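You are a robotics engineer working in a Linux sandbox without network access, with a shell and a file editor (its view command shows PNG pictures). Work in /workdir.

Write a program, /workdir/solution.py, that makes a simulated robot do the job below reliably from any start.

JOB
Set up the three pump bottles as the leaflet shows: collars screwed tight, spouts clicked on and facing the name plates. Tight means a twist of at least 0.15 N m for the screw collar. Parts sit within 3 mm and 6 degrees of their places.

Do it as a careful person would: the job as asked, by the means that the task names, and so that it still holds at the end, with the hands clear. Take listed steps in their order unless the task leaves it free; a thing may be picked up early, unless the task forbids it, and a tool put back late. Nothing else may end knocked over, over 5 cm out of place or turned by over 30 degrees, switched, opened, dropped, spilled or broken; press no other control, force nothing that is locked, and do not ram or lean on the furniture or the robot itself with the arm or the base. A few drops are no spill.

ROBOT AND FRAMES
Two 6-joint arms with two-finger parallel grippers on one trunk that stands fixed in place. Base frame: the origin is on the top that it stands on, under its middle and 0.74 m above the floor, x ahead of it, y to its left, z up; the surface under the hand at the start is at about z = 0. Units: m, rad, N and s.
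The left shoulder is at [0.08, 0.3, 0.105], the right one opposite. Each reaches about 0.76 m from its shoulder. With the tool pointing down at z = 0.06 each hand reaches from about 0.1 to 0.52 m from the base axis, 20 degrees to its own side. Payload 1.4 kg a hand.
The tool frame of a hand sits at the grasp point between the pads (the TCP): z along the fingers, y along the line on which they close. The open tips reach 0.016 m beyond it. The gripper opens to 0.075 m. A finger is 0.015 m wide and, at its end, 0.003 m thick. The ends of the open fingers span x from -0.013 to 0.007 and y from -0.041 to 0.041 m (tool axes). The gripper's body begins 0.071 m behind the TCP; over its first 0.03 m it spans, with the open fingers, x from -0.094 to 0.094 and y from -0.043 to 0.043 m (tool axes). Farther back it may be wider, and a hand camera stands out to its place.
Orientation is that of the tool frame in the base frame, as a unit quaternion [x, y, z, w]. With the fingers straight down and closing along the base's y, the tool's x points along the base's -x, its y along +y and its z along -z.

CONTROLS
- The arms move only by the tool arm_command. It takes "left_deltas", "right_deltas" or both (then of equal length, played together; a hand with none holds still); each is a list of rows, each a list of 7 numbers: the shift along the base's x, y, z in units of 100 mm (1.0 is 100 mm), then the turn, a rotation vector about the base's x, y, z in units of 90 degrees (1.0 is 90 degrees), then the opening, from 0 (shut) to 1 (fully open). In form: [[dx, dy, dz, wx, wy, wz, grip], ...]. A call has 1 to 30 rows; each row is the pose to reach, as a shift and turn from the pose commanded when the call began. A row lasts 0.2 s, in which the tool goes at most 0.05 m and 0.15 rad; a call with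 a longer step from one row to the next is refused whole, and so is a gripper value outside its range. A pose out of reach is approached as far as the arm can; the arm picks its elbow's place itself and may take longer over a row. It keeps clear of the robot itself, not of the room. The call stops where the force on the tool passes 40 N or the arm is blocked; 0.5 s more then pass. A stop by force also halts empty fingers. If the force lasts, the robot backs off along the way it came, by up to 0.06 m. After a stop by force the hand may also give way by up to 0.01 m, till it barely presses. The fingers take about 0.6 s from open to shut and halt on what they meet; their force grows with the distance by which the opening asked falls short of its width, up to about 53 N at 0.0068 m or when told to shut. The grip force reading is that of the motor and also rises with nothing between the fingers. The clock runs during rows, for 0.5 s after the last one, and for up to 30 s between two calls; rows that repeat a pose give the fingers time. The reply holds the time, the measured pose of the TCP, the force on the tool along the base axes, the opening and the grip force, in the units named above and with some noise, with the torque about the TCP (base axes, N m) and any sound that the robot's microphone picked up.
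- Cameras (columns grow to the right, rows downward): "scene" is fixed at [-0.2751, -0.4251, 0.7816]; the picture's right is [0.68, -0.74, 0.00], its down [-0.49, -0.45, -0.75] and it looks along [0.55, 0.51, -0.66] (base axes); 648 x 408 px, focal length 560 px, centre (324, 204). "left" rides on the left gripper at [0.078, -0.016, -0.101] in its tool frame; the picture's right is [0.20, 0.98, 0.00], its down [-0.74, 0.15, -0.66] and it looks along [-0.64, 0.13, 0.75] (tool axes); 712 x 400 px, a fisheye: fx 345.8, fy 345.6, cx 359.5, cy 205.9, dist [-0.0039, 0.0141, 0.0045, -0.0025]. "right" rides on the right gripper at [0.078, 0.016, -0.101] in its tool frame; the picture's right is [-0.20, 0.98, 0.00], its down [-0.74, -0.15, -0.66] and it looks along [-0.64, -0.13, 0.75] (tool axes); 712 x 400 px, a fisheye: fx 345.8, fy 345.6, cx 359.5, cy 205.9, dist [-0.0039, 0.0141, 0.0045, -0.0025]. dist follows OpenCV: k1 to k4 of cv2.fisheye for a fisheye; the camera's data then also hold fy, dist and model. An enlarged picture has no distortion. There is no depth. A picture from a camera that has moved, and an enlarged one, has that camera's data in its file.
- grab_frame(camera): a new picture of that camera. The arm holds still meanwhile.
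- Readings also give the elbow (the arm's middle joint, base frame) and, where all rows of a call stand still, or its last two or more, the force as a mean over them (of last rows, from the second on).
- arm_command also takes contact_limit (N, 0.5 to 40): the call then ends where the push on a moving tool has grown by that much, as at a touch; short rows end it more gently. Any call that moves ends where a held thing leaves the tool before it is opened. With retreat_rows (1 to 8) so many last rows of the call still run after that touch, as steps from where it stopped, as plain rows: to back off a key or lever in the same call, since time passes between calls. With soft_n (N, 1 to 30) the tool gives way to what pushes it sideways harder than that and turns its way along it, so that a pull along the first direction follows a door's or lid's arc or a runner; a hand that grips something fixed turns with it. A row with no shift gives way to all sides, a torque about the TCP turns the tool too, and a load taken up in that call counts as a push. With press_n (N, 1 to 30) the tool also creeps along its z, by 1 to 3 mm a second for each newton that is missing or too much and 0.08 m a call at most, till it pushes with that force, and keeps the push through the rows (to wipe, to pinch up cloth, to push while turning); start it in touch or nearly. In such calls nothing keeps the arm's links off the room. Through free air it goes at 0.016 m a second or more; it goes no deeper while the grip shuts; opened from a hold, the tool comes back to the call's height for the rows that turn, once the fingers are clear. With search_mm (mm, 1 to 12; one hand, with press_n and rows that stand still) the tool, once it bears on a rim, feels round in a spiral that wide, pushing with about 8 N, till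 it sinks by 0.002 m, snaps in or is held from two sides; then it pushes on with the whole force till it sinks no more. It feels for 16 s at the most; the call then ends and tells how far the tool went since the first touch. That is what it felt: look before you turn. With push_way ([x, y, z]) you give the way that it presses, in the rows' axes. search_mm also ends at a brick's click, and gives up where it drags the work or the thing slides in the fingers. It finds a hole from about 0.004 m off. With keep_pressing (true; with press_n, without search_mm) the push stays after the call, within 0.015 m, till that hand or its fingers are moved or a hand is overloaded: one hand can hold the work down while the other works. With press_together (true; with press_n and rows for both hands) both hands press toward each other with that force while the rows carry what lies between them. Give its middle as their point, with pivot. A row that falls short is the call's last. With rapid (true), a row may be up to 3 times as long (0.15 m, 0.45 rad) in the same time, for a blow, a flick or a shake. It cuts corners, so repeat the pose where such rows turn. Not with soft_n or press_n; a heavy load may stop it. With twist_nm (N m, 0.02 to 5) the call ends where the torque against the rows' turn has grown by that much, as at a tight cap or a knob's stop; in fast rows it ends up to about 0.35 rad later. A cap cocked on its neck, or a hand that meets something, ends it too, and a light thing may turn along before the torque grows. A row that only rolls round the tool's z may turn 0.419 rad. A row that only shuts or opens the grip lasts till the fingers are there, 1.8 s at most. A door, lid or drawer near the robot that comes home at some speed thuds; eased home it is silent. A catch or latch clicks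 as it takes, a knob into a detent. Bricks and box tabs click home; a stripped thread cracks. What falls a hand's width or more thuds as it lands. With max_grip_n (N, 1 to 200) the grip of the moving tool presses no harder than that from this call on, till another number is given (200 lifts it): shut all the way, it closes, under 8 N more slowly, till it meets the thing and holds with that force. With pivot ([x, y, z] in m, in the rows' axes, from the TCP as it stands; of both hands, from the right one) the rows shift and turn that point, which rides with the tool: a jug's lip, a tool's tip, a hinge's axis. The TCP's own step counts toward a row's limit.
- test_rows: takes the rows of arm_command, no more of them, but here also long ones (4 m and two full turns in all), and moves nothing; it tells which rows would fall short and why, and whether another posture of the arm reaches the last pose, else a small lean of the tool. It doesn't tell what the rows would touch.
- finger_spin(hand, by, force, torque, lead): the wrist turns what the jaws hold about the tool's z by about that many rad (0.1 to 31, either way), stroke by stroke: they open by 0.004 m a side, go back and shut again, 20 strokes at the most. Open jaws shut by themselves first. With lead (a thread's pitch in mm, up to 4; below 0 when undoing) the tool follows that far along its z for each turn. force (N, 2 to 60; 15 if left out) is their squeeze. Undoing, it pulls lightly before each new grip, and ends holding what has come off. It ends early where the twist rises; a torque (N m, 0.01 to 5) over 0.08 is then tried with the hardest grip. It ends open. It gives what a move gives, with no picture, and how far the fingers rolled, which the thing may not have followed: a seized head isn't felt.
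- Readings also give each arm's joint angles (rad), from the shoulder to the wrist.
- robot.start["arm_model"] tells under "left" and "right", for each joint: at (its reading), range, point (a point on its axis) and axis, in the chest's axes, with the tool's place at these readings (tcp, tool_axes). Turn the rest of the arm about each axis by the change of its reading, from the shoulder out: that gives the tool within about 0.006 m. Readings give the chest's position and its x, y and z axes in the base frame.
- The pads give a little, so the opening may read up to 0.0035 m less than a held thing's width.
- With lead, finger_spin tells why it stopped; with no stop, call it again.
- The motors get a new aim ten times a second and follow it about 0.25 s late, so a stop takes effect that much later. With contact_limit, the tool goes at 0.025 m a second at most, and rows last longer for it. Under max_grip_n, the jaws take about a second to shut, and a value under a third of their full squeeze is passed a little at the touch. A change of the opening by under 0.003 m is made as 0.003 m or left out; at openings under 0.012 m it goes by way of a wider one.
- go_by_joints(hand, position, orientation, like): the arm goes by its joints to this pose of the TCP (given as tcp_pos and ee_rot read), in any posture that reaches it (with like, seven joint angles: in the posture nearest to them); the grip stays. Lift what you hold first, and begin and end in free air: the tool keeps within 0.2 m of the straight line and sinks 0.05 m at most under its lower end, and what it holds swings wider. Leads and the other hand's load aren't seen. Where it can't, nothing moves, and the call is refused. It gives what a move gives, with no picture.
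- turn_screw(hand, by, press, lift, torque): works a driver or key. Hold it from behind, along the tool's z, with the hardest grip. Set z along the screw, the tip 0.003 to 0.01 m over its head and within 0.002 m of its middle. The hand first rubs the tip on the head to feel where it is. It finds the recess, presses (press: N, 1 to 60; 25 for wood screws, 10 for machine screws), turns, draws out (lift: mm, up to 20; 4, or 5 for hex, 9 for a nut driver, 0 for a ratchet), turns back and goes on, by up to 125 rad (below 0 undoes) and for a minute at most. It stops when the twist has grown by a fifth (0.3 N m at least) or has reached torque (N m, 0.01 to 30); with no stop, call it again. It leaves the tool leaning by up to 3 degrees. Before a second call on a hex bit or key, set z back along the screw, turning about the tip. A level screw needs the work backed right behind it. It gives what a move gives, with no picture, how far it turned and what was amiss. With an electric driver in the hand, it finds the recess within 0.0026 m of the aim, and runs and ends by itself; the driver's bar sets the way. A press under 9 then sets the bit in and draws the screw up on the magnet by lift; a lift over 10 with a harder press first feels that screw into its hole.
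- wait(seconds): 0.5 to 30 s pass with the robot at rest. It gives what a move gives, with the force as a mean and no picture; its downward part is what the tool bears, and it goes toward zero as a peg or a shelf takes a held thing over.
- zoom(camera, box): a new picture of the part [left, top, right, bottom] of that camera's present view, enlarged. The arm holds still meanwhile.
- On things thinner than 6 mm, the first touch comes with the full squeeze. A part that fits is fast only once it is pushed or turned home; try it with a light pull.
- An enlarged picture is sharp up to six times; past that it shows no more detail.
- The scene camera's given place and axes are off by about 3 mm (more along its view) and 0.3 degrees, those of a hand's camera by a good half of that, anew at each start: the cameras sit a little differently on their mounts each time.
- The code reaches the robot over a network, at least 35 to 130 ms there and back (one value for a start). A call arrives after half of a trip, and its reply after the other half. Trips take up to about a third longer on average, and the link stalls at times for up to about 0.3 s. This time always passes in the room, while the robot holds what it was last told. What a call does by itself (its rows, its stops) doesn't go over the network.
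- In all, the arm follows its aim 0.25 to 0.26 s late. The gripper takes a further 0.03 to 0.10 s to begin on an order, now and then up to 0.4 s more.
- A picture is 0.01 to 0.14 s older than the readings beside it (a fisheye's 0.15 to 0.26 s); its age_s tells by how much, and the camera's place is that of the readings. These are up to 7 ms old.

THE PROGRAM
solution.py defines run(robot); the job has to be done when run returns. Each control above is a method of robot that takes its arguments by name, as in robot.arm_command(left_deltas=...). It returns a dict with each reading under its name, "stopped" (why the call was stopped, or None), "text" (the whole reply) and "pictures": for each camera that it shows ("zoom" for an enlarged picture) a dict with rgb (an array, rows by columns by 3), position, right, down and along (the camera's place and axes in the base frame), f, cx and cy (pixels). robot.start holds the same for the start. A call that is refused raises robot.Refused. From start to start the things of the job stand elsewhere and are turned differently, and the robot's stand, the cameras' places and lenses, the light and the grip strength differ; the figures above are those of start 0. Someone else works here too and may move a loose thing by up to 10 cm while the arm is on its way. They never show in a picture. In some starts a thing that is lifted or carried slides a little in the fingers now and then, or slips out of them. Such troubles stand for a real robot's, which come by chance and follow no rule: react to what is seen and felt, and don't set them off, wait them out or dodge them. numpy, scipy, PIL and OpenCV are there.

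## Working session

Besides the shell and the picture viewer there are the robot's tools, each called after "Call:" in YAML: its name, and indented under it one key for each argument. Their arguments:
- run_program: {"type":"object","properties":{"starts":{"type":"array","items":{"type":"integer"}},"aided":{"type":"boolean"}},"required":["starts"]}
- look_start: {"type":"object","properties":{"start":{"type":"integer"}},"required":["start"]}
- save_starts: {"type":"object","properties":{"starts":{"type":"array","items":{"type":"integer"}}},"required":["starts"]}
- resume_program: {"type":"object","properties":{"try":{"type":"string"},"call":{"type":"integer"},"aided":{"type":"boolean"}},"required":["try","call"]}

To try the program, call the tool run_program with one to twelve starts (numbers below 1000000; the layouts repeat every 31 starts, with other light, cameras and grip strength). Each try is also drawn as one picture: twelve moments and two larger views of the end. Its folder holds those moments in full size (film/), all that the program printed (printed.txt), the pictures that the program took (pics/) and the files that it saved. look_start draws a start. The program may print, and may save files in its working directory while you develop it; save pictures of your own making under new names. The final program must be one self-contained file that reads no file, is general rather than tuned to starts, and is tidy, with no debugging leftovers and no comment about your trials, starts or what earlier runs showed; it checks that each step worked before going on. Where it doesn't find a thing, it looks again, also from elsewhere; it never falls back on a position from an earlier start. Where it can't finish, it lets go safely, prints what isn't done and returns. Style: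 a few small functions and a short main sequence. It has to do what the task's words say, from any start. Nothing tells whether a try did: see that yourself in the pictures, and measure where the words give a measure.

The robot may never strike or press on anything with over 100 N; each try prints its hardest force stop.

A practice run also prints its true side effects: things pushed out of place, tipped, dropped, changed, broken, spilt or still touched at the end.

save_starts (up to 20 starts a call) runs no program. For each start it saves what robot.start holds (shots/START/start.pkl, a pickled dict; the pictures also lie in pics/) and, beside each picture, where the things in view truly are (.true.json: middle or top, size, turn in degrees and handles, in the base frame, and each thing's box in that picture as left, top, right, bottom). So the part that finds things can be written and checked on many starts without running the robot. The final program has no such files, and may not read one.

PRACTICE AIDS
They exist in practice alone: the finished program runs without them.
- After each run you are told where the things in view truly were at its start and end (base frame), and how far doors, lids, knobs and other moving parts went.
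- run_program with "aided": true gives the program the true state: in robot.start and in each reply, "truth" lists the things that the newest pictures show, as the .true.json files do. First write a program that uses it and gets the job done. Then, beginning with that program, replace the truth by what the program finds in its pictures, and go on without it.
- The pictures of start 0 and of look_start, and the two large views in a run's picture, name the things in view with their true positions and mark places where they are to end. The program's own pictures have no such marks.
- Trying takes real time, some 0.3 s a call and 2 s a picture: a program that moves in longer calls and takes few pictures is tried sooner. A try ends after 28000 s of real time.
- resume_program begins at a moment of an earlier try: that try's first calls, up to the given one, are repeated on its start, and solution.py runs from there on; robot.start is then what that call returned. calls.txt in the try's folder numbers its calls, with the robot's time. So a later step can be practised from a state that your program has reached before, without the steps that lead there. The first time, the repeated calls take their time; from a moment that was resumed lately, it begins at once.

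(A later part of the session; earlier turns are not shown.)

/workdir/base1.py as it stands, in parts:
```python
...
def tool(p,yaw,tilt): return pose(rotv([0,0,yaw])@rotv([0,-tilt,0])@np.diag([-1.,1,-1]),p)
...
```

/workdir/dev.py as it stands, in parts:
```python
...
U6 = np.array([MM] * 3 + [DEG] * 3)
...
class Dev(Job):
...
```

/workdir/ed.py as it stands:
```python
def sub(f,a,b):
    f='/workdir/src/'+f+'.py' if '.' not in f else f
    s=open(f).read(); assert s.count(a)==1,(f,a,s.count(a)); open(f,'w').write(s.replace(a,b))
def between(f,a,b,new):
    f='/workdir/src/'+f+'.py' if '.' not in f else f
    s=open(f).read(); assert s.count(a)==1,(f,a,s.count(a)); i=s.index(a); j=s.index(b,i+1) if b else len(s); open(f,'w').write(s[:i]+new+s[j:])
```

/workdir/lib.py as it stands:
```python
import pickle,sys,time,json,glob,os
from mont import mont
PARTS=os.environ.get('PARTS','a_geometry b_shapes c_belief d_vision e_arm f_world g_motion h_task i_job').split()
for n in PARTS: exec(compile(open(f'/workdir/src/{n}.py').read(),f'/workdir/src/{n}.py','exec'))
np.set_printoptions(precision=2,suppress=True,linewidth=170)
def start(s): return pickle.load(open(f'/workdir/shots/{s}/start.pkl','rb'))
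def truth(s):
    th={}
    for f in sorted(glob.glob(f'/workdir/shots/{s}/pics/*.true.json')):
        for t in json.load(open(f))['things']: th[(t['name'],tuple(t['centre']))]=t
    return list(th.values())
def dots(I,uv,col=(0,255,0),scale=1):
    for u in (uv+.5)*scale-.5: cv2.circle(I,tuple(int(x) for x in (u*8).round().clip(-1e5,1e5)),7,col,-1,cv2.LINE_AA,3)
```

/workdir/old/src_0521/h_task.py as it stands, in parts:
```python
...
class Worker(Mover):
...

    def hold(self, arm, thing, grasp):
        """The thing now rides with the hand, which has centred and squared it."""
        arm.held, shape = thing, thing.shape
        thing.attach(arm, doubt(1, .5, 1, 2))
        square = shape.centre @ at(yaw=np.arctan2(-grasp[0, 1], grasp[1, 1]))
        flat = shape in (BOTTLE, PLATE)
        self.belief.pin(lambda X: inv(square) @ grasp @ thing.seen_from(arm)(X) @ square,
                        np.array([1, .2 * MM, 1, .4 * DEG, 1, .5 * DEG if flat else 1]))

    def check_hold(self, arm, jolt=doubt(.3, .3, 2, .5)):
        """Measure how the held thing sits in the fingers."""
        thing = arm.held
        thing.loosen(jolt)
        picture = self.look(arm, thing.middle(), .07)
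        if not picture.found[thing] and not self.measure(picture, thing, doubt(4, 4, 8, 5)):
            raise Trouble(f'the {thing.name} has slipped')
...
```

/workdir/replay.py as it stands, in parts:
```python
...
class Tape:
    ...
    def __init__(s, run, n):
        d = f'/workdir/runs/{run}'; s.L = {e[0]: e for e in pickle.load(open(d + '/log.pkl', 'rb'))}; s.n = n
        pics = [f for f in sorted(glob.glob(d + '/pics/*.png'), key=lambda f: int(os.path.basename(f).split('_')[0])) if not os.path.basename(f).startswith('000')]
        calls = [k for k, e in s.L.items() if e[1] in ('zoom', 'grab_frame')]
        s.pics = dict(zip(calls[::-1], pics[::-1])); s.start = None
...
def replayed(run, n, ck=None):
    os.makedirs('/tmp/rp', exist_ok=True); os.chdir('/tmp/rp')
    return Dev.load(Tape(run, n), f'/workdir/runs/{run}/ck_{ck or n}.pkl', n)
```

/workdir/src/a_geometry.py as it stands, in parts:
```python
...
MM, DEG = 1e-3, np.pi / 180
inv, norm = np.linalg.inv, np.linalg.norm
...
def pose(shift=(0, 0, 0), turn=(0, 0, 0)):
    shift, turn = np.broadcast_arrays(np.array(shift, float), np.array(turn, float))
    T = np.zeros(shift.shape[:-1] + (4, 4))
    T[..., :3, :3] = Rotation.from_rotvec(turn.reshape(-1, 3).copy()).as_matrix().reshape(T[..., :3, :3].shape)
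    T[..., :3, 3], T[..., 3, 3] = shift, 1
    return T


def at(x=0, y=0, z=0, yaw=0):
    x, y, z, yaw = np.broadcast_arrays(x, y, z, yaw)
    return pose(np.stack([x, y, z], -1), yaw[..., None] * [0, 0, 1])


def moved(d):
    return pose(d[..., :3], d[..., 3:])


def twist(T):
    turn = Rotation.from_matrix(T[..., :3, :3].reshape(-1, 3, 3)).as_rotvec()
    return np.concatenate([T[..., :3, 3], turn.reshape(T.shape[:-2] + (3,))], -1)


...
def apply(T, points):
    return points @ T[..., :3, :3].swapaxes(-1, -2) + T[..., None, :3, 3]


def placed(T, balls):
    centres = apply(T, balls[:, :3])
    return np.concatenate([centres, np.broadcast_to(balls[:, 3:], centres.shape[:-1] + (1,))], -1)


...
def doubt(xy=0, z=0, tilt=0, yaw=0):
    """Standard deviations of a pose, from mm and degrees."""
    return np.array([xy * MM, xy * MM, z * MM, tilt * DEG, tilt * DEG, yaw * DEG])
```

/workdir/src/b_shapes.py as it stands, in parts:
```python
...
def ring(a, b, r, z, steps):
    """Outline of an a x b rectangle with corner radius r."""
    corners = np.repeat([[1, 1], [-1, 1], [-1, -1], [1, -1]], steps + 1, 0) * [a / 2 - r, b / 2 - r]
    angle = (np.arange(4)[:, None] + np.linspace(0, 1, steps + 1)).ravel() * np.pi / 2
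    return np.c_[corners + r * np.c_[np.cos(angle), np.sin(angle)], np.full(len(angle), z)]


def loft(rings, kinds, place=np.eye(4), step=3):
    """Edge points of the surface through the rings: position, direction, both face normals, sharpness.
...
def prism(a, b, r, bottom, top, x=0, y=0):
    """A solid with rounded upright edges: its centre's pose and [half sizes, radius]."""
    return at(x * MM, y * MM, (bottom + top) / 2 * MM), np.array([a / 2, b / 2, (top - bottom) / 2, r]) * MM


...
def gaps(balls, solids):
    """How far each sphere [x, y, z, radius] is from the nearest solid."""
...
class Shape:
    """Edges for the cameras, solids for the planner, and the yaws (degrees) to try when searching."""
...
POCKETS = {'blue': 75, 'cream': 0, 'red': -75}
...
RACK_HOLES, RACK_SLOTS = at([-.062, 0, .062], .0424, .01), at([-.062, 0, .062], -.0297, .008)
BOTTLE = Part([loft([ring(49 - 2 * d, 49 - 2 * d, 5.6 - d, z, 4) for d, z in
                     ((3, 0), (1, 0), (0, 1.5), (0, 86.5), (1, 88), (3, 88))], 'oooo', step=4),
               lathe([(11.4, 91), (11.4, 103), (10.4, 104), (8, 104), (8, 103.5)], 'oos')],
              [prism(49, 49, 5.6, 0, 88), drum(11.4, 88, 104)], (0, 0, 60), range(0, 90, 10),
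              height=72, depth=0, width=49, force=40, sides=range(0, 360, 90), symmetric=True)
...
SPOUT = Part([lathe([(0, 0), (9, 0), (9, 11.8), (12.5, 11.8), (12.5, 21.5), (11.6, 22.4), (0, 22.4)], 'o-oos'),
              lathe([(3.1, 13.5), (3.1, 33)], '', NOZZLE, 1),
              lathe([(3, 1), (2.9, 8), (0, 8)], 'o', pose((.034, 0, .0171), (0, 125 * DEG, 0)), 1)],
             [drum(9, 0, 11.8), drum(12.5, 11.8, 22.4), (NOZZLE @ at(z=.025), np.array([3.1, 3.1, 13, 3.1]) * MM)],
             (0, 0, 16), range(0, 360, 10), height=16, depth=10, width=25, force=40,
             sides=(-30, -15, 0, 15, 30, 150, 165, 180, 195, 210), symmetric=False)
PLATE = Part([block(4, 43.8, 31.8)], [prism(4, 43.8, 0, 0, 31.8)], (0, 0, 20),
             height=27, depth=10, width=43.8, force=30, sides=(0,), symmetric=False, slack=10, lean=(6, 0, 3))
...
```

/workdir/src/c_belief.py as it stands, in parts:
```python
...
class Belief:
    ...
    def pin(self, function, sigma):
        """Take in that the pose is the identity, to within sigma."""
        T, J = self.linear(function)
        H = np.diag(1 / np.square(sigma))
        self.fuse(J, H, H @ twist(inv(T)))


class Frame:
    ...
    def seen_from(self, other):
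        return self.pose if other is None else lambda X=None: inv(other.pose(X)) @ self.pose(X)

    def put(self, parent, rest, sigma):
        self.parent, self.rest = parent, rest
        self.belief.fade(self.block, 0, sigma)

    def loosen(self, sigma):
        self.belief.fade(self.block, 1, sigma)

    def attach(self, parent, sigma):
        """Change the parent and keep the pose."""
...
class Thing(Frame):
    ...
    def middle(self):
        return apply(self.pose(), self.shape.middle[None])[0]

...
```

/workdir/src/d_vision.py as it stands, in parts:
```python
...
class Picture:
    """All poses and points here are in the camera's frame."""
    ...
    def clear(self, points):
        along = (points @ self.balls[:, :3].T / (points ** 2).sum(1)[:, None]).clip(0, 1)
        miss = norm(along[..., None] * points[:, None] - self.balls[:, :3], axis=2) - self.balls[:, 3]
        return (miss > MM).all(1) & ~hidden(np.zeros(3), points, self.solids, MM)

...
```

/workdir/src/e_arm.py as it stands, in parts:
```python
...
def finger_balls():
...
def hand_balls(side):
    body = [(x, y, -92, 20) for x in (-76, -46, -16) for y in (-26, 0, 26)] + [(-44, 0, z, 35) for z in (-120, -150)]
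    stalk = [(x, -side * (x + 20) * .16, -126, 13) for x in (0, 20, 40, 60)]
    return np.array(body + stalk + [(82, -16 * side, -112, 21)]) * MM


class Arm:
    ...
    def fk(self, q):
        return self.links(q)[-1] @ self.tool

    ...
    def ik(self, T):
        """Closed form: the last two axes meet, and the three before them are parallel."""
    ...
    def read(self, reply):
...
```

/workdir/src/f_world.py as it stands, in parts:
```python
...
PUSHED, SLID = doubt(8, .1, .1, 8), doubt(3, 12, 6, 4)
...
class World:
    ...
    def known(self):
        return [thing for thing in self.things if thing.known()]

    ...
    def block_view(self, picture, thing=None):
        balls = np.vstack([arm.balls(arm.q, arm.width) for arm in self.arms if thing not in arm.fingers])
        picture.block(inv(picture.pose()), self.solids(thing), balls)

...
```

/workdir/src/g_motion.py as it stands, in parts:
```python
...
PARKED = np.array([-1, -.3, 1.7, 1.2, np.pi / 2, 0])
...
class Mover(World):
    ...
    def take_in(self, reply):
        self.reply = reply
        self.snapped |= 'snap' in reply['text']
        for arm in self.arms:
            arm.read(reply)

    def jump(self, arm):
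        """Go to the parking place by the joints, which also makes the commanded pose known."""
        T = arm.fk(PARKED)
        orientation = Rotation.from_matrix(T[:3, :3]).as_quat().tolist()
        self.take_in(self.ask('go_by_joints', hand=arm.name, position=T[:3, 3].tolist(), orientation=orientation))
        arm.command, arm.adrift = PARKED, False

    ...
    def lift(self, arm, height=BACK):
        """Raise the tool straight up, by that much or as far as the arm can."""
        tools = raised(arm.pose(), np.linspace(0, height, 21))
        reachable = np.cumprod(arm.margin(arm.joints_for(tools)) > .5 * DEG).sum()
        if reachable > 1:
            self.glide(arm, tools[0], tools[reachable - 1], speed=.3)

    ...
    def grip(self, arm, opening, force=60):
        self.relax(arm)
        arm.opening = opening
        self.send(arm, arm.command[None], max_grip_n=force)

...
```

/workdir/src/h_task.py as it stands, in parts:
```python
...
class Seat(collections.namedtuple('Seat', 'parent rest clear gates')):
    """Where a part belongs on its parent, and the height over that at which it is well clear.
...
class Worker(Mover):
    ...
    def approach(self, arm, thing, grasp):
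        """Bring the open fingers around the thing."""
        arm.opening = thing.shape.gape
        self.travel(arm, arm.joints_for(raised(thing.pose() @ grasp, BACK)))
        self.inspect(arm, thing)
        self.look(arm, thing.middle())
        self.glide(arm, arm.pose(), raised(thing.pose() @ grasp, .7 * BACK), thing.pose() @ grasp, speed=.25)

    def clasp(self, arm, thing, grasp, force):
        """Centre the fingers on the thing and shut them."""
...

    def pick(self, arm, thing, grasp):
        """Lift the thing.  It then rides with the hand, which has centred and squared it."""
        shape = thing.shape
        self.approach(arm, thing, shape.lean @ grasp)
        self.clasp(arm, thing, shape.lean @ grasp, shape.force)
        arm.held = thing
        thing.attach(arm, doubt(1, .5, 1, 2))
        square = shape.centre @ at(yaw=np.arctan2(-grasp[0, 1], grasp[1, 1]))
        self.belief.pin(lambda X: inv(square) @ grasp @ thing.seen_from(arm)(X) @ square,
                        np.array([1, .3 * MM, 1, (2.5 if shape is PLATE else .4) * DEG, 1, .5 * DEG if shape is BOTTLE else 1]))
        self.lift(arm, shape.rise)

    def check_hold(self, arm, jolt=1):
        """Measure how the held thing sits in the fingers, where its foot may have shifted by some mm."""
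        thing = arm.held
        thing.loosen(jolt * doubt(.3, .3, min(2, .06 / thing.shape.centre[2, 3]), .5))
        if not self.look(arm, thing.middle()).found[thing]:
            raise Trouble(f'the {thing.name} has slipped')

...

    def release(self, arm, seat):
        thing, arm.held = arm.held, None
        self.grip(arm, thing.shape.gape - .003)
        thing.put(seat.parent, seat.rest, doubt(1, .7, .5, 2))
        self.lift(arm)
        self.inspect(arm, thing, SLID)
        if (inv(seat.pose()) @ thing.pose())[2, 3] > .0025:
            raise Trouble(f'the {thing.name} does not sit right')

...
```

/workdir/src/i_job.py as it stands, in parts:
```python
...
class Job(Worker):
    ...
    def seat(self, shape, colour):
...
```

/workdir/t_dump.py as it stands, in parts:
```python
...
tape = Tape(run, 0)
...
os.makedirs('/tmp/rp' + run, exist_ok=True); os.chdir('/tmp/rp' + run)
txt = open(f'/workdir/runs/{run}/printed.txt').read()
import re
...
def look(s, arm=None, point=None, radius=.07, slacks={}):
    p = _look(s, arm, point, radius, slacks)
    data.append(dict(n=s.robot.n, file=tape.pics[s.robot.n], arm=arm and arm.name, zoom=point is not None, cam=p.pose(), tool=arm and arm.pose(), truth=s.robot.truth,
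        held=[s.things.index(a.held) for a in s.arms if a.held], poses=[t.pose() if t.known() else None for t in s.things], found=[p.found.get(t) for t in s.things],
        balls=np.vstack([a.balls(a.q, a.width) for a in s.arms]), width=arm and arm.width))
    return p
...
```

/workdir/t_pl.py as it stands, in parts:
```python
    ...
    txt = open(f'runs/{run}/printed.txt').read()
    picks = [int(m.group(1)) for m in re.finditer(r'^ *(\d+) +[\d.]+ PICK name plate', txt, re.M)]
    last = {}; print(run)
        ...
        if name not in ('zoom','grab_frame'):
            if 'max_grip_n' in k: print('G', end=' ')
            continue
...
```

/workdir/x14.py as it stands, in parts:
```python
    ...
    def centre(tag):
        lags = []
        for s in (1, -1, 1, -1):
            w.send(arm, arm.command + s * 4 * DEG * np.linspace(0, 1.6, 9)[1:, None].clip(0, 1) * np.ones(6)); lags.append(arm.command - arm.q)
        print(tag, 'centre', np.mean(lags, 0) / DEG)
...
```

```bash
cd /workdir && pkill -f t_dump.py; cat /tmp/d2.txt; cat > passive.py <<'E'
"""follow a run's log from a checkpoint, whatever the present code would decide"""
from replay import *
import re
Dev.overlay = lambda s, p: None
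def true_of(w, th):
    ts = [t for t in w.robot.truth if th.name.split()[-1] in t['name'] and (th.shape is SPOUT or 'spout' not in t['name'])]
    return min(ts, key=lambda t: norm(np.array(t['centre']) - th.middle())) if ts else None
def play(run, first, report, last=10 ** 9):
    txt = open(f'/workdir/runs/{run}/printed.txt').read()
    picks = {int(m[1]): (m[2], np.array(m[3].split(), float) * MM) for m in re.finditer(r'^ *(\d+) +[\d.]+ PICK (.*?) \[(.*?)\]', txt, re.M)}
    n0 = min(n for n, (name, _) in picks.items() if name == first and os.path.exists(f'/workdir/runs/{run}/ck_{n}.pkl'))
    w = replayed(run, n0); tape = w.robot.r; w.say = lambda *a: 0; target = None
    while tape.n + 1 in tape.L and tape.n < last:
        if tape.n in picks:
            name, p = picks[tape.n]; target = min([t for t in w.known() if t.name == name], key=lambda t: norm(t.pose()[:3, 3] - p))
        n, name, k, r = tape.L[tape.n + 1]
        if name in ('zoom', 'grab_frame'):
            arm = next((a for a in w.arms if a.name == k['camera']), None); zoom = name == 'zoom'
            point = (target or w.tray).middle() if zoom else None
            if arm and arm.held and zoom: w.jostle(arm) if hasattr(w, 'jostle') else arm.held.loosen(.5 * doubt(.3, .3, min(2, .06 / arm.held.shape.centre[2, 3]), .5))
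            w.notes.clear()
            slacks = {target: w.slack(target) if hasattr(w, 'slack') else PUSHED} if target and arm and not arm.held and not zoom else {}
            p = World.look(w, arm, point, slacks=slacks); w.robot.n = tape.n
            report(w, n, arm, zoom, target, p)
            continue
        tape.n += 1; w.robot.n = tape.n; w.take_in(dict(r, text=''))
        for a in w.arms:
            rows = k.get(a.name + '_deltas')
            if name == 'go_by_joints' and k['hand'] == a.name: a.command = PARKED
            if rows is None: continue
            T0, row = a.fk(a.command), np.array(rows[-1]); T = pose(turn=row[3:6] * np.pi / 2) @ T0; T[:3, 3] = T0[:3, 3] + row[:3] / 10
            a.command = a.q if r['stopped'] else a.ik(T)
            if 'max_grip_n' in k and row[6] == 0 and k['max_grip_n'] < 60:
                g = min(target.shape.grasps.reshape(-1, 4, 4), key=lambda g: norm(twist(inv(target.pose() @ g) @ a.pose())[3:]))
                w.hold(a, target, g)
            elif 'max_grip_n' in k and a.held:
                th, a.held = a.held, None
                if th.shape is PLATE:
                    seats = [w.seat(PLATE, c) for c in POCKETS] + [Seat(w.rack, s, 0, []) for s in RACK_SLOTS]
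                    s = min(seats, key=lambda s: norm((s.pose() - th.pose())[:3, 3])); w.leave(th, s)
                else: th.attach(None, doubt(1, 1, 1, 1))
    return w
E
python3 - <<'E'
from ed import *
between('h_task', "    def pick(self, arm, thing, grasp):", "    def check_hold(", '''    def hold(self, arm, thing, grasp):
        """From now on the thing rides with the hand, which has centred and squared it."""
        shape, arm.held = thing.shape, thing
        thing.attach(arm, doubt(1, .5, 1, 2))
        square = shape.centre @ at(yaw=np.arctan2(-grasp[0, 1], grasp[1, 1]))
        self.belief.pin(lambda X: inv(square) @ grasp @ thing.seen_from(arm)(X) @ square,
                        np.array([1, .3 * MM, 1, (2.5 if shape is PLATE else .4) * DEG, 1, .5 * DEG if shape is BOTTLE else 1]))

    def pick(self, arm, thing, grasp):
        self.approach(arm, thing, thing.shape.lean @ grasp)
        self.clasp(arm, thing, thing.shape.lean @ grasp, thing.shape.force)
        self.hold(arm, thing, grasp)
        self.lift(arm, thing.shape.rise)

''')
sub('h_task', """    def release(self, arm, seat):
        thing, arm.held = arm.held, None
        self.grip(arm, thing.shape.gape - .003)
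        thing.put(seat.parent, seat.rest, doubt(1, .7, .5, 2))
""", """    def leave(self, thing, seat):
        thing.put(seat.parent, seat.rest, doubt(1, .7, .5, 2))

    def release(self, arm, seat):
        thing, arm.held = arm.held, None
        self.grip(arm, thing.shape.gape - .003)
        self.leave(thing, seat)
""")
E
cat > t_p1.py <<'E'
from passive import *
def report(w, n, arm, zoom, th, p):
    if th is None or th.shape is not PLATE: return
    t = true_of(w, th); f = [(f'{"~" * wide}{f.agreement * 100:.0f}') for x, f, wide in w.notes if x is th]
    if not t or not f: return
    tr = [t for t in w.robot.truth if 'caddy' in t['name']]
    if tr: w.tr = np.array(tr[0]['centre'])
    T = th.seen_from(w.tray)(); d = twist(T) / U6; c = apply(T, np.array([[0, 0, .0159]]))[0] / MM
    tc = (np.array(t['centre']) - getattr(w, 'tr', 0) + [0, 0, .017]) / MM
    print(n, (arm.name[0] if arm else 's') + 'wz'[zoom] + ' H'[bool(th.parent in w.arms)], ' '.join(f), f'est roll {d[3]:.1f} pitch {d[4]:.1f} yaw {d[5]:.1f} | true tilt {t["tilt"]} yaw {t["yaw"] + 90:.0f} | err', (c - tc).round(1))
play(sys.argv[1], 'name plate', report, int(sys.argv[2]) if len(sys.argv) > 2 else 9999)
E
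time python3 t_p1.py 033_start8 660 2>&1 | tail -50
```

```text
583 lw  87 est roll -0.4 pitch -0.2 yaw 5.0 | true tilt 0 yaw 6 | err [-340.2  -60.1  -17.2]
584 lz  100 est roll -0.4 pitch -0.2 yaw 5.0 | true tilt 0 yaw 6 | err [-340.1  -60.1  -17.2]
586 lw  90 est roll -0.4 pitch -0.2 yaw 5.0 | true tilt 0 yaw 6 | err [-340.1  -60.1  -17.2]
589 lzH 96 est roll 2.1 pitch 1.9 yaw 5.7 | true tilt 3 yaw 6 | err [-340.   -60.3  -16.9]
591 lwH 91 est roll 1.6 pitch -0.5 yaw 0.1 | true tilt 3 yaw 1 | err [-0.5  0.3  0.5]
592 lzH 92 est roll 1.8 pitch 0.1 yaw 0.7 | true tilt 3 yaw 1 | err [-0.3  0.3  0.2]
594 szH 89 est roll 0.1 pitch -1.2 yaw -0.2 | true tilt 3 yaw 0 | err [-0.1  0.7  0.1]
595 lzH 91 est roll -0.0 pitch -1.0 yaw -0.2 | true tilt 3 yaw 0 | err [0.8 0.2 0.1]
597 lzH 86 est roll 0.3 pitch -0.7 yaw 0.3 | true tilt 2 yaw 0 | err [ 0.4 -0.1  0.1]
599 lzH 89 est roll 1.8 pitch 0.0 yaw 0.5 | true tilt 2 yaw 0 | err [ 0.3  0.2 -0.1]
601 lzH 91 est roll 0.2 pitch -0.3 yaw -0.0 | true tilt 0 yaw 0 | err [-0.3 -0.2 -0.1]
605 lw  83 est roll -0.1 pitch 0.1 yaw 0.5 | true tilt 0 yaw 0 | err [-0.4  0.3 -0. ]
607 lw  72 ~72 72 est roll -0.2 pitch -1.5 yaw 5.4 | true tilt 0 yaw 6 | err [ 0.3 -0.1 -0. ]
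608 lz  92 est roll -0.2 pitch -1.5 yaw 5.4 | true tilt 0 yaw 6 | err [ 0.3 -0.1 -0. ]
610 lw  89 est roll -0.2 pitch -1.5 yaw 5.4 | true tilt 0 yaw 6 | err [ 0.3 -0.1 -0. ]
613 lzH 85 est roll 1.6 pitch -0.2 yaw 6.5 | true tilt 2 yaw 6 | err [-0.4  0.  -0.2]
615 lwH 77 est roll -0.0 pitch 1.3 yaw -0.3 | true tilt 3 yaw -1 | err [-0.7  0.2  0.4]
616 lzH 84 est roll 0.3 pitch -0.0 yaw -0.1 | true tilt 3 yaw -1 | err [-0.5  0.2  0.2]
618 szH 95 est roll -0.2 pitch 1.2 yaw -0.9 | true tilt 4 yaw -1 | err [-0.5  1.  -0.4]
619 lzH 91 est roll -0.7 pitch 0.4 yaw -1.1 | true tilt 4 yaw -1 | err [-0.6  0.2  0.1]
622 lzH 90 est roll -0.3 pitch 0.7 yaw 0.0 | true tilt 3 yaw 0 | err [-0.4  0.   0.3]
624 lzH 81 est roll 1.0 pitch 1.4 yaw 0.2 | true tilt 4 yaw 0 | err [-0.4 -0.5  0.1]
626 lzH 76 est roll -0.0 pitch -0.5 yaw 0.1 | true tilt 3 yaw 0 | err [-1.   0.1  0.4]
629 lw  79 est roll 0.1 pitch -0.0 yaw 0.2 | true tilt 0 yaw 0 | err [-0.6  0.2  0.1]
631 lw  40 ~85 85 est roll -0.7 pitch 2.0 yaw 5.7 | true tilt 0 yaw 6 | err [ 2.   0.5 -0.5]
632 lz  94 est roll -0.7 pitch 1.9 yaw 5.8 | true tilt 0 yaw 6 | err [ 1.8  0.5 -0.4]
634 lw  100 est roll -0.7 pitch 2.0 yaw 5.7 | true tilt 0 yaw 6 | err [ 1.9  0.6 -0.4]
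637 lw  81 est roll -0.7 pitch 2.1 yaw 5.9 | true tilt 0 yaw 6 | err [ 1.8  0.5 -0.4]
640 lzH 93 est roll -0.4 pitch 2.2 yaw 5.8 | true tilt 0 yaw 6 | err [1.5 0.4 0.4]
642 lwH 81 est roll -0.5 pitch -6.1 yaw -0.1 | true tilt 8 yaw 0 | err [ 1.1 -0.3  0.4]
643 lzH 86 est roll -0.2 pitch -6.5 yaw 0.3 | true tilt 8 yaw 0 | err [ 1.  -0.3  0.2]
645 szH 73 est roll 0.1 pitch -7.4 yaw -1.7 | true tilt 9 yaw -1 | err [ 0.3  0.7 -0.3]
646 lzH 95 est roll 0.1 pitch -10.0 yaw -1.6 | true tilt 9 yaw -1 | err [ 0.2 -0.6 -0.6]
649 lzH 95 est roll -0.0 pitch -11.5 yaw -0.5 | true tilt 9 yaw 0 | err [ 0.4 -0.5  1.1]
652 lzH 98 est roll 1.1 pitch -11.2 yaw -0.4 | true tilt 10 yaw 0 | err [-0.6  0.   0.1]
654 szH 100 est roll 0.3 pitch -12.3 yaw -0.2 | true tilt 11 yaw 0 | err [-0.3  0.2  0.1]
655 lzH 94 est roll 0.6 pitch -13.5 yaw 0.2 | true tilt 11 yaw 0 | err [-0.2  0.3 -0. ]
657 lzH 96 est roll -0.1 pitch -13.9 yaw 1.0 | true tilt 11 yaw 1 | err [-0.2 -0.4 -0.6]
660 lzH 100 est roll 1.1 pitch -13.9 yaw 1.3 | true tilt 12 yaw 1 | err [ 0.1 -0.7 -0.2]
real	1m5.537s
user	0m38.984s
sys	0m0.434s
```

```bash
cd /workdir && cat > t_p2.py <<'E'
from passive import *
data = []
def report(w, n, arm, zoom, th, p):
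    if th is None or th.shape is not PLATE: return
    t = true_of(w, th)
    if not t: return
    tr = [t for t in w.robot.truth if 'caddy' in t['name']]
    if tr: w.tr = tr[0]
    w.block_view(p, th)
    data.append(dict(n=n, file=w.robot.r.pics[n], arm=arm and arm.name, zoom=zoom, held=th.parent in w.arms, seated=th.parent is w.tray, cam=inv(w.tray.pose()) @ p.pose(), T=th.seen_from(p)(), solids=p.solids, balls=p.balls,
                     true=t, tray=getattr(w, 'tr', None), tool=arm and arm.pose(), inhand=arm and th.seen_from(arm)(), found=p.found.get(th)))
play(sys.argv[1], 'name plate', report)
pickle.dump(data, open(f'/tmp/pl_{sys.argv[1]}.pkl', 'wb')); print(sys.argv[1], len(data))
E
(for r in 033_start8 033_start5 032_start3; do timeout 500 python3 t_p2.py $r; done > /tmp/d1.txt 2>&1 &); for r in 033_start2 033_start9 033_start4; do timeout 500 python3 t_p2.py $r 2>&1 | tail -3; done; sleep 30; cat /tmp/d1.txt
```

```text
033_start2 49
033_start9 61
033_start4 46
033_start8 111
033_start5 49
032_start3 42
```

```bash
cd /workdir && cat > t_p3.py <<'E'
from passive import *
D = [d for f in sorted(glob.glob('/tmp/pl_0*.pkl')) for d in pickle.load(open(f, 'rb')) if d['held'] and d['zoom'] and d['arm'] and d['tray']]
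D = [d for d in D if d['true']['foot_top_z'][0] > .0335][::2]
def load(d):
    f = d['file']; data = json.load(open(f[:-3] + 'json')); data['rgb'] = np.array(Image.open(f).convert('RGB'))
    p = Picture(data); p.solids, p.balls = d['solids'], d['balls']; return p
P = [load(d) for d in D]
def slab(t, w, h, r, kinds='oooo', step=2):
    return Shape([loft([ring(t - 2 * d, w - 2 * d, max(r - d, .01), z, 2) for d, z in ((t / 2 - .02, 0), (r, 0), (0, r), (0, h - r), (r, h), (t / 2 - .02, h))], kinds, at(z=(32 - h) / 2 * MM), step)], [prism(t, w, 0, (32 - h) / 2, (32 + h) / 2)])
models = {'old': PLATE}
for t, w, h, r in eval(sys.argv[1]): models[t, w, h, r] = slab(t, w, h, r)
C = PLATE.centre
for name, shape in models.items():
    E = []
    for d, p in zip(D, P):
        A = np.eye(6); A[:3, 3:] = np.cross(np.eye(3), C[:3, 3]).T * -1
        J = np.array([twist(C @ moved(1e-6 * e) @ inv(C)) / 1e-6 for e in np.eye(6)]).T
        S = J @ np.diag(np.array([2 * MM, .5 * MM, 1 * MM, 2 * DEG, 8 * DEG, 3 * DEG]) ** 2) @ J.T
        fit = p.fit(partial(p.visible, shape), d['T'], S)
        T = d['cam'] @ d['T'] @ moved(fit.twist); tw = twist(T) / U6; t = d['true']
        c = apply(T, np.array([[0, 0, .016]]))[0] / MM - (np.array(t['centre']) - np.array(d['tray']['centre']) + [0, 0, .017]) / MM
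        sd = np.sqrt(np.diag(inv(inv(S) + fit.H))) / U6
        E.append([*c, np.hypot(tw[3], tw[4]) - t['tilt'], tw[5] - t['yaw'] - 90, fit.agreement * 100, tw[4], t['tilt'], sd[4], sd[5]])
    E = np.array(E); big = (E[:, 7] >= 8)
    print(name, len(E), 'med', np.median(E[:, :6], 0), 'mad', 1.48 * np.median(abs(E[:, :6] - np.median(E[:, :6], 0)), 0), 'tilt err big', np.median(E[big, 3]).round(1), 'small: pitch', np.median(E[~big, 6]).round(1), 'sd', np.median(E[:, 8:], 0), 'a10', np.percentile(E[:, 5], 10).round())
    if len(sys.argv) > 2: print(np.c_[[d['n'] for d in D], E][:, :9].round(1))
E
time python3 t_p3.py "[(4,44,32,.5),(4,44,32,.8),(4,43.8,31.8,.5),(4,44,32,1.2),(4,44.2,32,.8)]"
```

```text
bash:  5957 Killed                     python3 t_p3.py "[(4,44,32,.5),(4,44,32,.8),(4,43.8,31.8,.5),(4,44,32,1.2),(4,44.2,32,.8)]"

real	1m52.858s
user	0m17.043s
sys	0m44.515s
```

```bash
cd /workdir && python3 - <<'E'
from ed import *
sub('t_p3.py', "P = [load(d) for d in D]\n", "")
sub('t_p3.py', """for name, shape in models.items():
    E = []
    for d, p in zip(D, P):
""", """R = {k: [] for k in models}
for d in D:
    p = load(d)
    for name, shape in models.items():
        E = R[name]
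""")
sub('t_p3.py', "    E = np.array(E); big", "for name, E in R.items():\n    E = np.array(E); big")
E
time timeout 500 python3 t_p3.py "[(4,44,32,.5),(4,44,32,.8),(4,43.8,31.8,.5),(4,44,32,1.2),(4,44.2,32,.8)]"
```

```text
old 59 med [-0.03 -0.13  0.05  1.75  0.72 95.59] mad [0.87 0.48 0.37 2.67 1.   3.93] tilt err big 2.3 small: pitch -0.4 sd [0.96 1.1 ] a10 91.0
(4, 44, 32, 0.5) 59 med [ 0.08 -0.07 -0.18  1.41  0.67 95.89] mad [0.72 0.43 0.4  2.49 1.01 2.75] tilt err big 2.5 small: pitch -1.4 sd [1.13 0.97] a10 92.0
(4, 44, 32, 0.8) 59 med [-0.28 -0.06 -0.18  0.95  0.72 95.65] mad [0.66 0.47 0.48 2.19 1.   2.91] tilt err big 2.8 small: pitch -0.9 sd [1.13 0.97] a10 90.0
(4, 43.8, 31.8, 0.5) 59 med [-0.43 -0.12 -0.08  1.03  0.78 95.71] mad [0.64 0.5  0.49 2.05 0.97 3.66] tilt err big 2.6 small: pitch -0.9 sd [1.19 0.95] a10 92.0
(4, 44, 32, 1.2) 59 med [-0.83 -0.11 -0.2   1.14  0.48 94.87] mad [0.78 0.47 0.45 1.82 1.28 3.3 ] tilt err big 1.9 small: pitch -1.3 sd [1.02 1.04] a10 89.0
(4, 44.2, 32, 0.8) 59 med [ 0.12 -0.03 -0.25  1.06  0.49 96.15] mad [0.72 0.45 0.5  2.48 0.83 2.53] tilt err big 3.1 small: pitch -0.5 sd [1.12 1.  ] a10 91.0
real	0m37.705s
user	0m35.195s
sys	0m0.903s
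```

```bash
cd /workdir && python3 - <<'E'
from ed import *
sub('t_p3.py', "    if len(sys.argv) > 2: print(np.c_[[d['n'] for d in D], E][:, :9].round(1))", """    if len(sys.argv) > 2 and name != 'old':
        for d, e in zip(D, E): print(d['file'].split('/')[3][4:], d['n'], d['arm'][0], d['true']['name'][:3], 'xyz', e[:3].round(1), f'roll {e[10]:.1f} pitch {e[6]:.1f} true {e[7]:.0f} dyaw {e[4]:.1f} a{e[5]:.0f}')""")
sub('t_p3.py', "sd[4], sd[5]])", "sd[4], sd[5], tw[3]])")
sub('t_p3.py', "E[:, 8:], 0)", "E[:, 8:10], 0)")
E
time timeout 500 python3 t_p3.py "[(4,44,32,.6)]" v | cut -c6-100
```

```text
9 med [-0.03 -0.13  0.05  1.75  0.72 95.59] mad [0.87 0.48 0.37 2.67 1.   3.93] tilt err big 2.
4, 32, 0.6) 59 med [ 0.01 -0.06 -0.15  1.28  0.78 96.25] mad [0.68 0.46 0.46 2.04 1.02 2.79] ti
3 626 r cre xyz [ 0.2  0.3 -0.1] roll -0.4 pitch 2.7 true 4 dyaw -0.8 a93
3 634 r cre xyz [ 0.   0.7 -0.5] roll -1.0 pitch -5.2 true 2 dyaw -2.4 a93
3 654 r red xyz [-0.6 -0.2  0.5] roll -0.7 pitch 3.8 true 4 dyaw -0.1 a94
3 664 r red xyz [-0.1 -0.3  0.1] roll -1.0 pitch 1.2 true 2 dyaw -0.5 a97
3 693 r blu xyz [0.4 0.3 0.3] roll -0.0 pitch 4.2 true 4 dyaw 1.1 a97
3 698 r blu xyz [-0.8  0.8 -0.6] roll 0.1 pitch -8.2 true 1 dyaw 0.9 a97
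2 666 l cre xyz [ 0.5 -0.3 -0.5] roll 0.9 pitch 5.9 true 8 dyaw -0.8 a97
2 690 l blu xyz [-1.2  0.5  0.9] roll 0.3 pitch -1.9 true 0 dyaw 0.1 a100
2 696 l blu xyz [ 0.4 -1.2 -0.6] roll 0.7 pitch -3.6 true 3 dyaw 2.2 a97
2 728 l red xyz [ 0.9 -0.8  0.1] roll 0.4 pitch -1.0 true 0 dyaw 0.9 a100
2 734 l red xyz [ 0.  -0.8 -1.4] roll 1.0 pitch -4.6 true 2 dyaw 1.9 a95
2 748 l red xyz [ 0.8 -1.4 -0.5] roll 0.3 pitch 0.9 true 2 dyaw 1.0 a97
4 629 l blu xyz [-0.9 -0.2  0.2] roll 0.3 pitch 2.4 true 2 dyaw 0.2 a97
4 660 l cre xyz [ 0.5 -0.4 -1. ] roll 1.8 pitch -2.2 true 2 dyaw 1.3 a100
4 666 l cre xyz [-0.5 -0.3 -0.5] roll 1.5 pitch -2.3 true 4 dyaw 2.5 a97
4 671 l cre xyz [-0.6 -0.4 -0.8] roll 0.5 pitch -3.3 true 5 dyaw 2.2 a99
4 692 l red xyz [-1.   0.3  0.4] roll -0.4 pitch 3.4 true 3 dyaw -0.9 a93
4 700 l red xyz [-0.1  0.1  0.3] roll -0.2 pitch -1.3 true 0 dyaw 0.0 a94
5 542 r cre xyz [-1.7 -0.6 -0.2] roll 0.4 pitch -5.6 true 3 dyaw -0.3 a90
5 561 r blu xyz [1.4 0.1 0.1] roll 2.0 pitch -1.6 true 2 dyaw 0.6 a97
5 567 r blu xyz [ 0.2  0.3 -0.5] roll 0.1 pitch -4.5 true 3 dyaw -0.9 a96
5 601 r red xyz [ 0.6  0.3 -0.4] roll -0.2 pitch -0.8 true 0 dyaw 0.9 a95
5 607 r red xyz [-0.8  0.2  0.1] roll 0.5 pitch 1.0 true 1 dyaw 0.6 a94
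8 592 l blu xyz [-0.4  0.4 -0.1] roll 2.1 pitch -3.8 true 3 dyaw 0.5 a97
8 597 l blu xyz [ 0.2 -0.  -0.2] roll 0.7 pitch -4.4 true 2 dyaw 1.4 a97
8 616 l cre xyz [-0.3  0.4 -0. ] roll 0.5 pitch 0.3 true 3 dyaw 1.5 a90
8 622 l cre xyz [-0.9  0.2  0.4] roll -0.6 pitch 1.3 true 3 dyaw -0.8 a91
8 643 l red xyz [ 0.7 -0.2 -0.2] roll -0.0 pitch -10.5 true 8 dyaw 0.8 a91
8 649 l red xyz [ 0.5 -0.4  0.8] roll 1.7 pitch -15.8 true 9 dyaw -0.1 a92
8 655 l red xyz [-0.5  0.3 -0. ] roll 0.6 pitch -13.2 true 11 dyaw 0.5 a95
8 660 l red xyz [ 0.5 -0.5 -0.1] roll 1.3 pitch -14.6 true 12 dyaw 1.9 a95
8 666 l red xyz [ 0.3 -0.4 -0.3] roll -0.5 pitch -12.0 true 10 dyaw 0.9 a96
8 672 l red xyz [-0.4 -0.1  0. ] roll 0.9 pitch -13.1 true 11 dyaw 0.1 a96
8 685 l red xyz [ 0.5 -0.4 -0.1] roll 0.5 pitch -13.7 true 12 dyaw 0.9 a100
8 691 l red xyz [-0.4 -0.5 -0. ] roll 0.7 pitch -13.3 true 12 dyaw 0.5 a95
8 698 l red xyz [-0.  -0.5 -0. ] roll 1.4 pitch -13.6 true 11 dyaw 2.0 a98
8 704 l red xyz [-0.4 -0.4 -0.6] roll 1.9 pitch -14.2 true 12 dyaw 0.6 a99
8 711 l red xyz [ 0.4 -0.1 -0.7] roll 2.6 pitch -15.0 true 12 dyaw 1.8 a98
8 716 l red xyz [0.2 0.5 0.2] roll 0.5 pitch -13.8 true 12 dyaw 0.3 a96
8 722 l red xyz [ 0.5 -0.5  0.5] roll 1.7 pitch -22.1 true 16 dyaw 3.7 a90
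8 731 l red xyz [-0.2  0.4 -0.4] roll 1.3 pitch -17.8 true 17 dyaw -0.1 a94
8 740 l red xyz [-0.   0.1 -0. ] roll 0.4 pitch -26.2 true 22 dyaw 1.8 a96
8 758 l red xyz [ 1.3 -0.2 -0.2] roll 0.6 pitch -27.7 true 23 dyaw 2.0 a94
8 764 l red xyz [ 0.4 -0.1 -0.5] roll 0.2 pitch -22.2 true 19 dyaw 2.6 a94
8 772 l red xyz [ 0.3 -0.4 -0.6] roll -1.3 pitch -23.4 true 18 dyaw 1.5 a88
8 784 l red xyz [-0.3 -0.2 -0.6] roll 0.9 pitch -22.6 true 18 dyaw 1.3 a96
8 792 l red xyz [ 0.3 -0.4 -0. ] roll 0.6 pitch -20.5 true 16 dyaw 1.4 a96
8 804 l red xyz [-0.  -0.3 -0.6] roll 0.5 pitch -19.8 true 15 dyaw 0.7 a96
8 819 l red xyz [-0.3  0.  -0.1] roll 1.0 pitch -21.0 true 16 dyaw 1.3 a98
9 660 l blu xyz [ 0.3  0.2 -0.5] roll 0.5 pitch -4.6 true 2 dyaw 1.0 a97
9 667 l blu xyz [-0.2  0.1 -0.2] roll -1.1 pitch 3.0 true 3 dyaw -0.1 a93
9 684 l red xyz [ 1.3 -0.1 -0.9] roll 3.3 pitch -1.6 true 3 dyaw -0.2 a99
9 690 l red xyz [ 0.8  0.1 -0.4] roll 0.1 pitch -1.5 true 2 dyaw -0.3 a94
9 695 l red xyz [ 1.1  0.7 -0.4] roll -0.6 pitch -1.0 true 2 dyaw 0.5 a94
9 738 l cre xyz [ 0.3 -0.  -0.8] roll 3.4 pitch -1.7 true 4 dyaw 0.8 a100
9 744 l cre xyz [-0.5  0.2  0.4] roll 0.4 pitch 0.2 true 4 dyaw 1.4 a96
9 749 l cre xyz [-1.1  0.2 -0.2] roll 0.2 pitch 3.2 true 4 dyaw 0.7 a98
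9 755 l cre xyz [-1.4 -0.1  0.2] roll 0.1 pitch 1.3 true 4 dyaw -0.3 a96
9 768 l cre xyz [-0.8  0.5  0.7] roll 1.0 pitch -0.8 true 4 dyaw 0.8 a100
real	0m22.149s
user	0m21.042s
sys	0m0.839s
```

```bash
cd /workdir && cat > t_p4.py <<'E'
from passive import *
D = [d for f in sorted(glob.glob('/tmp/pl_0*.pkl')) for d in pickle.load(open(f, 'rb')) if d['held'] and d['zoom'] and d['arm'] and d['tray']]
D = [d for d in D if d['true']['foot_top_z'][0] < .0305 and d['true']['foot_top_z'][0] > .021 and abs((d['cam'] @ d['T'])[0, 3] + .037) < .01]
last = None
for d in D:
    T = d['cam'] @ d['T']; tool = T @ inv(d['inhand']); y = min(POCKETS.values(), key=lambda y: abs(y * MM - T[1, 3])) * MM
    sp = at(.014, y, .138, np.pi)
    tip = apply(inv(tool) @ sp, np.array([[.036, 0, .0202]]))[0] / MM
    fingers = [(finger_balls() + [0, .022, 0, 0]) * [1, s, 1, 1] for s in (1, -1)]
    B = placed(tool, np.vstack([hand_balls(1 if d['arm'] == 'left' else -1), *fingers]))
    g = gaps(B, [(sp @ p, s) for p, s in SPOUT.solids]); gb = gaps(B, [(at(.014, y, .008) @ p, s) for p, s in BOTTLE.solids])
    key = d['file'].split('/')[3][4:], d['true']['name'][:3]
    if key != last: print(); print(*key, d['arm'][0], end=': ')
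    last = key
    print(f"f{d['true']['foot_top_z'][0]*1e3:.0f} t{d['true']['tilt']} T{np.arctan2(tool[0,2], -tool[2,2])/DEG:.0f} tip({tip[0]:.0f},{tip[2]:.0f}) g{g.min()*1e3:.0f}/{gb.min()*1e3:.0f} |", end=' ')
E
python3 t_p4.py | cut -c1-250
```

```text
start3 cre r: f25 t4 T41 tip(-79,-60) g11/18 | f23 t3 T42 tip(-83,-60) g11/18 | 
start3 red r: f26 t4 T38 tip(-73,-63) g9/14 | f24 t2 T40 tip(-78,-63) g8/16 | f24 t2 T40 tip(-78,-63) g8/16 | f24 t2 T40 tip(-78,-63) g8/16 | f24 t3 T39 tip(-77,-64) g8/16 | f24 t2 T39 tip(-78,-63) g8/16 | 
start3 blu r: f28 t2 T43 tip(-80,-55) g16/19 | f23 t3 T40 tip(-81,-64) g7/17 | 
start2 cre l: f28 t9 T47 tip(-85,-49) g17/19 | f22 t5 T50 tip(-95,-47) g23/21 | 
start2 blu l: f28 t3 T41 tip(-77,-59) g11/15 | f26 t3 T40 tip(-78,-61) g10/16 | f27 t3 T40 tip(-76,-62) g10/15 | f27 t3 T40 tip(-76,-62) g10/15 | f26 t3 T39 tip(-76,-63) g9/15 | f26 t3 T40 tip(-78,-63) g10/16 | 
start2 red l: f27 t2 T39 tip(-77,-62) g9/17 | f27 t2 T40 tip(-78,-62) g10/17 | f27 t2 T40 tip(-78,-62) g10/17 | f26 t2 T40 tip(-78,-62) g10/16 | f26 t2 T40 tip(-79,-62) g10/17 | f26 t2 T40 tip(-81,-63) g9/18 | 
start4 blu l: f27 t4 T40 tip(-77,-59) g13/18 | f24 t4 T40 tip(-80,-63) g9/18 | f24 t4 T40 tip(-80,-62) g9/18 | f25 t5 T39 tip(-77,-63) g8/17 | f25 t5 T38 tip(-77,-63) g8/17 | f24 t4 T39 tip(-78,-63) g8/17 | 
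start4 cre l: f25 t6 T40 tip(-78,-60) g11/17 | f22 t5 T42 tip(-82,-60) g12/18 | 
start4 red l: f28 t1 T43 tip(-81,-55) g16/18 | f23 t3 T41 tip(-82,-63) g8/17 | 
start5 cre r: f28 t4 T40 tip(-77,-60) g11/17 | f22 t3 T41 tip(-82,-62) g9/17 | 
start5 blu r: f28 t3 T45 tip(-85,-52) g20/19 | f25 t7 T50 tip(-93,-45) g23/21 | f25 t9 T52 tip(-96,-41) g28/22 | f25 t10 T53 tip(-97,-40) g29/22 | f24 t10 T53 tip(-98,-40) g30/23 | f24 t9 T54 tip(-100,-38) g32/23 | 
start5 red r: f29 t3 T39 tip(-73,-62) g10/13 | f29 t3 T39 tip(-72,-62) g10/13 | f29 t3 T39 tip(-73,-62) g10/13 | f29 t3 T39 tip(-73,-62) g10/14 | f28 t4 T38 tip(-74,-65) g8/14 | f28 t4 T38 tip(-75,-65) g7/15 | 
start8 blu l: f27 t2 T45 tip(-84,-51) g17/19 | f22 t0 T43 tip(-86,-58) g13/19 | 
start8 cre l: f28 t4 T41 tip(-78,-58) g14/17 | f22 t3 T42 tip(-85,-59) g12/19 | 
start8 red l: f29 t22 T65 tip(-98,-19) g43/17 | f29 t23 T67 tip(-100,-18) g46/17 | f29 t24 T69 tip(-100,-11) g52/19 | f29 t24 T70 tip(-101,-10) g52/19 | f29 t24 T71 tip(-100,-9) g53/19 | f29 t24 T70 tip(-101,-11) g53/19 | f29 t16 T65 tip(-97,-23) g41
start9 blu l: f27 t4 T39 tip(-77,-59) g13/17 | f23 t4 T39 tip(-80,-62) g10/18 | 
start9 red l: f28 t2 T44 tip(-82,-52) g18/19 | f22 t1 T43 tip(-86,-58) g14/19 | 
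start9 cre l: f24 t5 T41 tip(-80,-59) g11/19 | f23 t4 T41 tip(-81,-62) g9/18 | 
```

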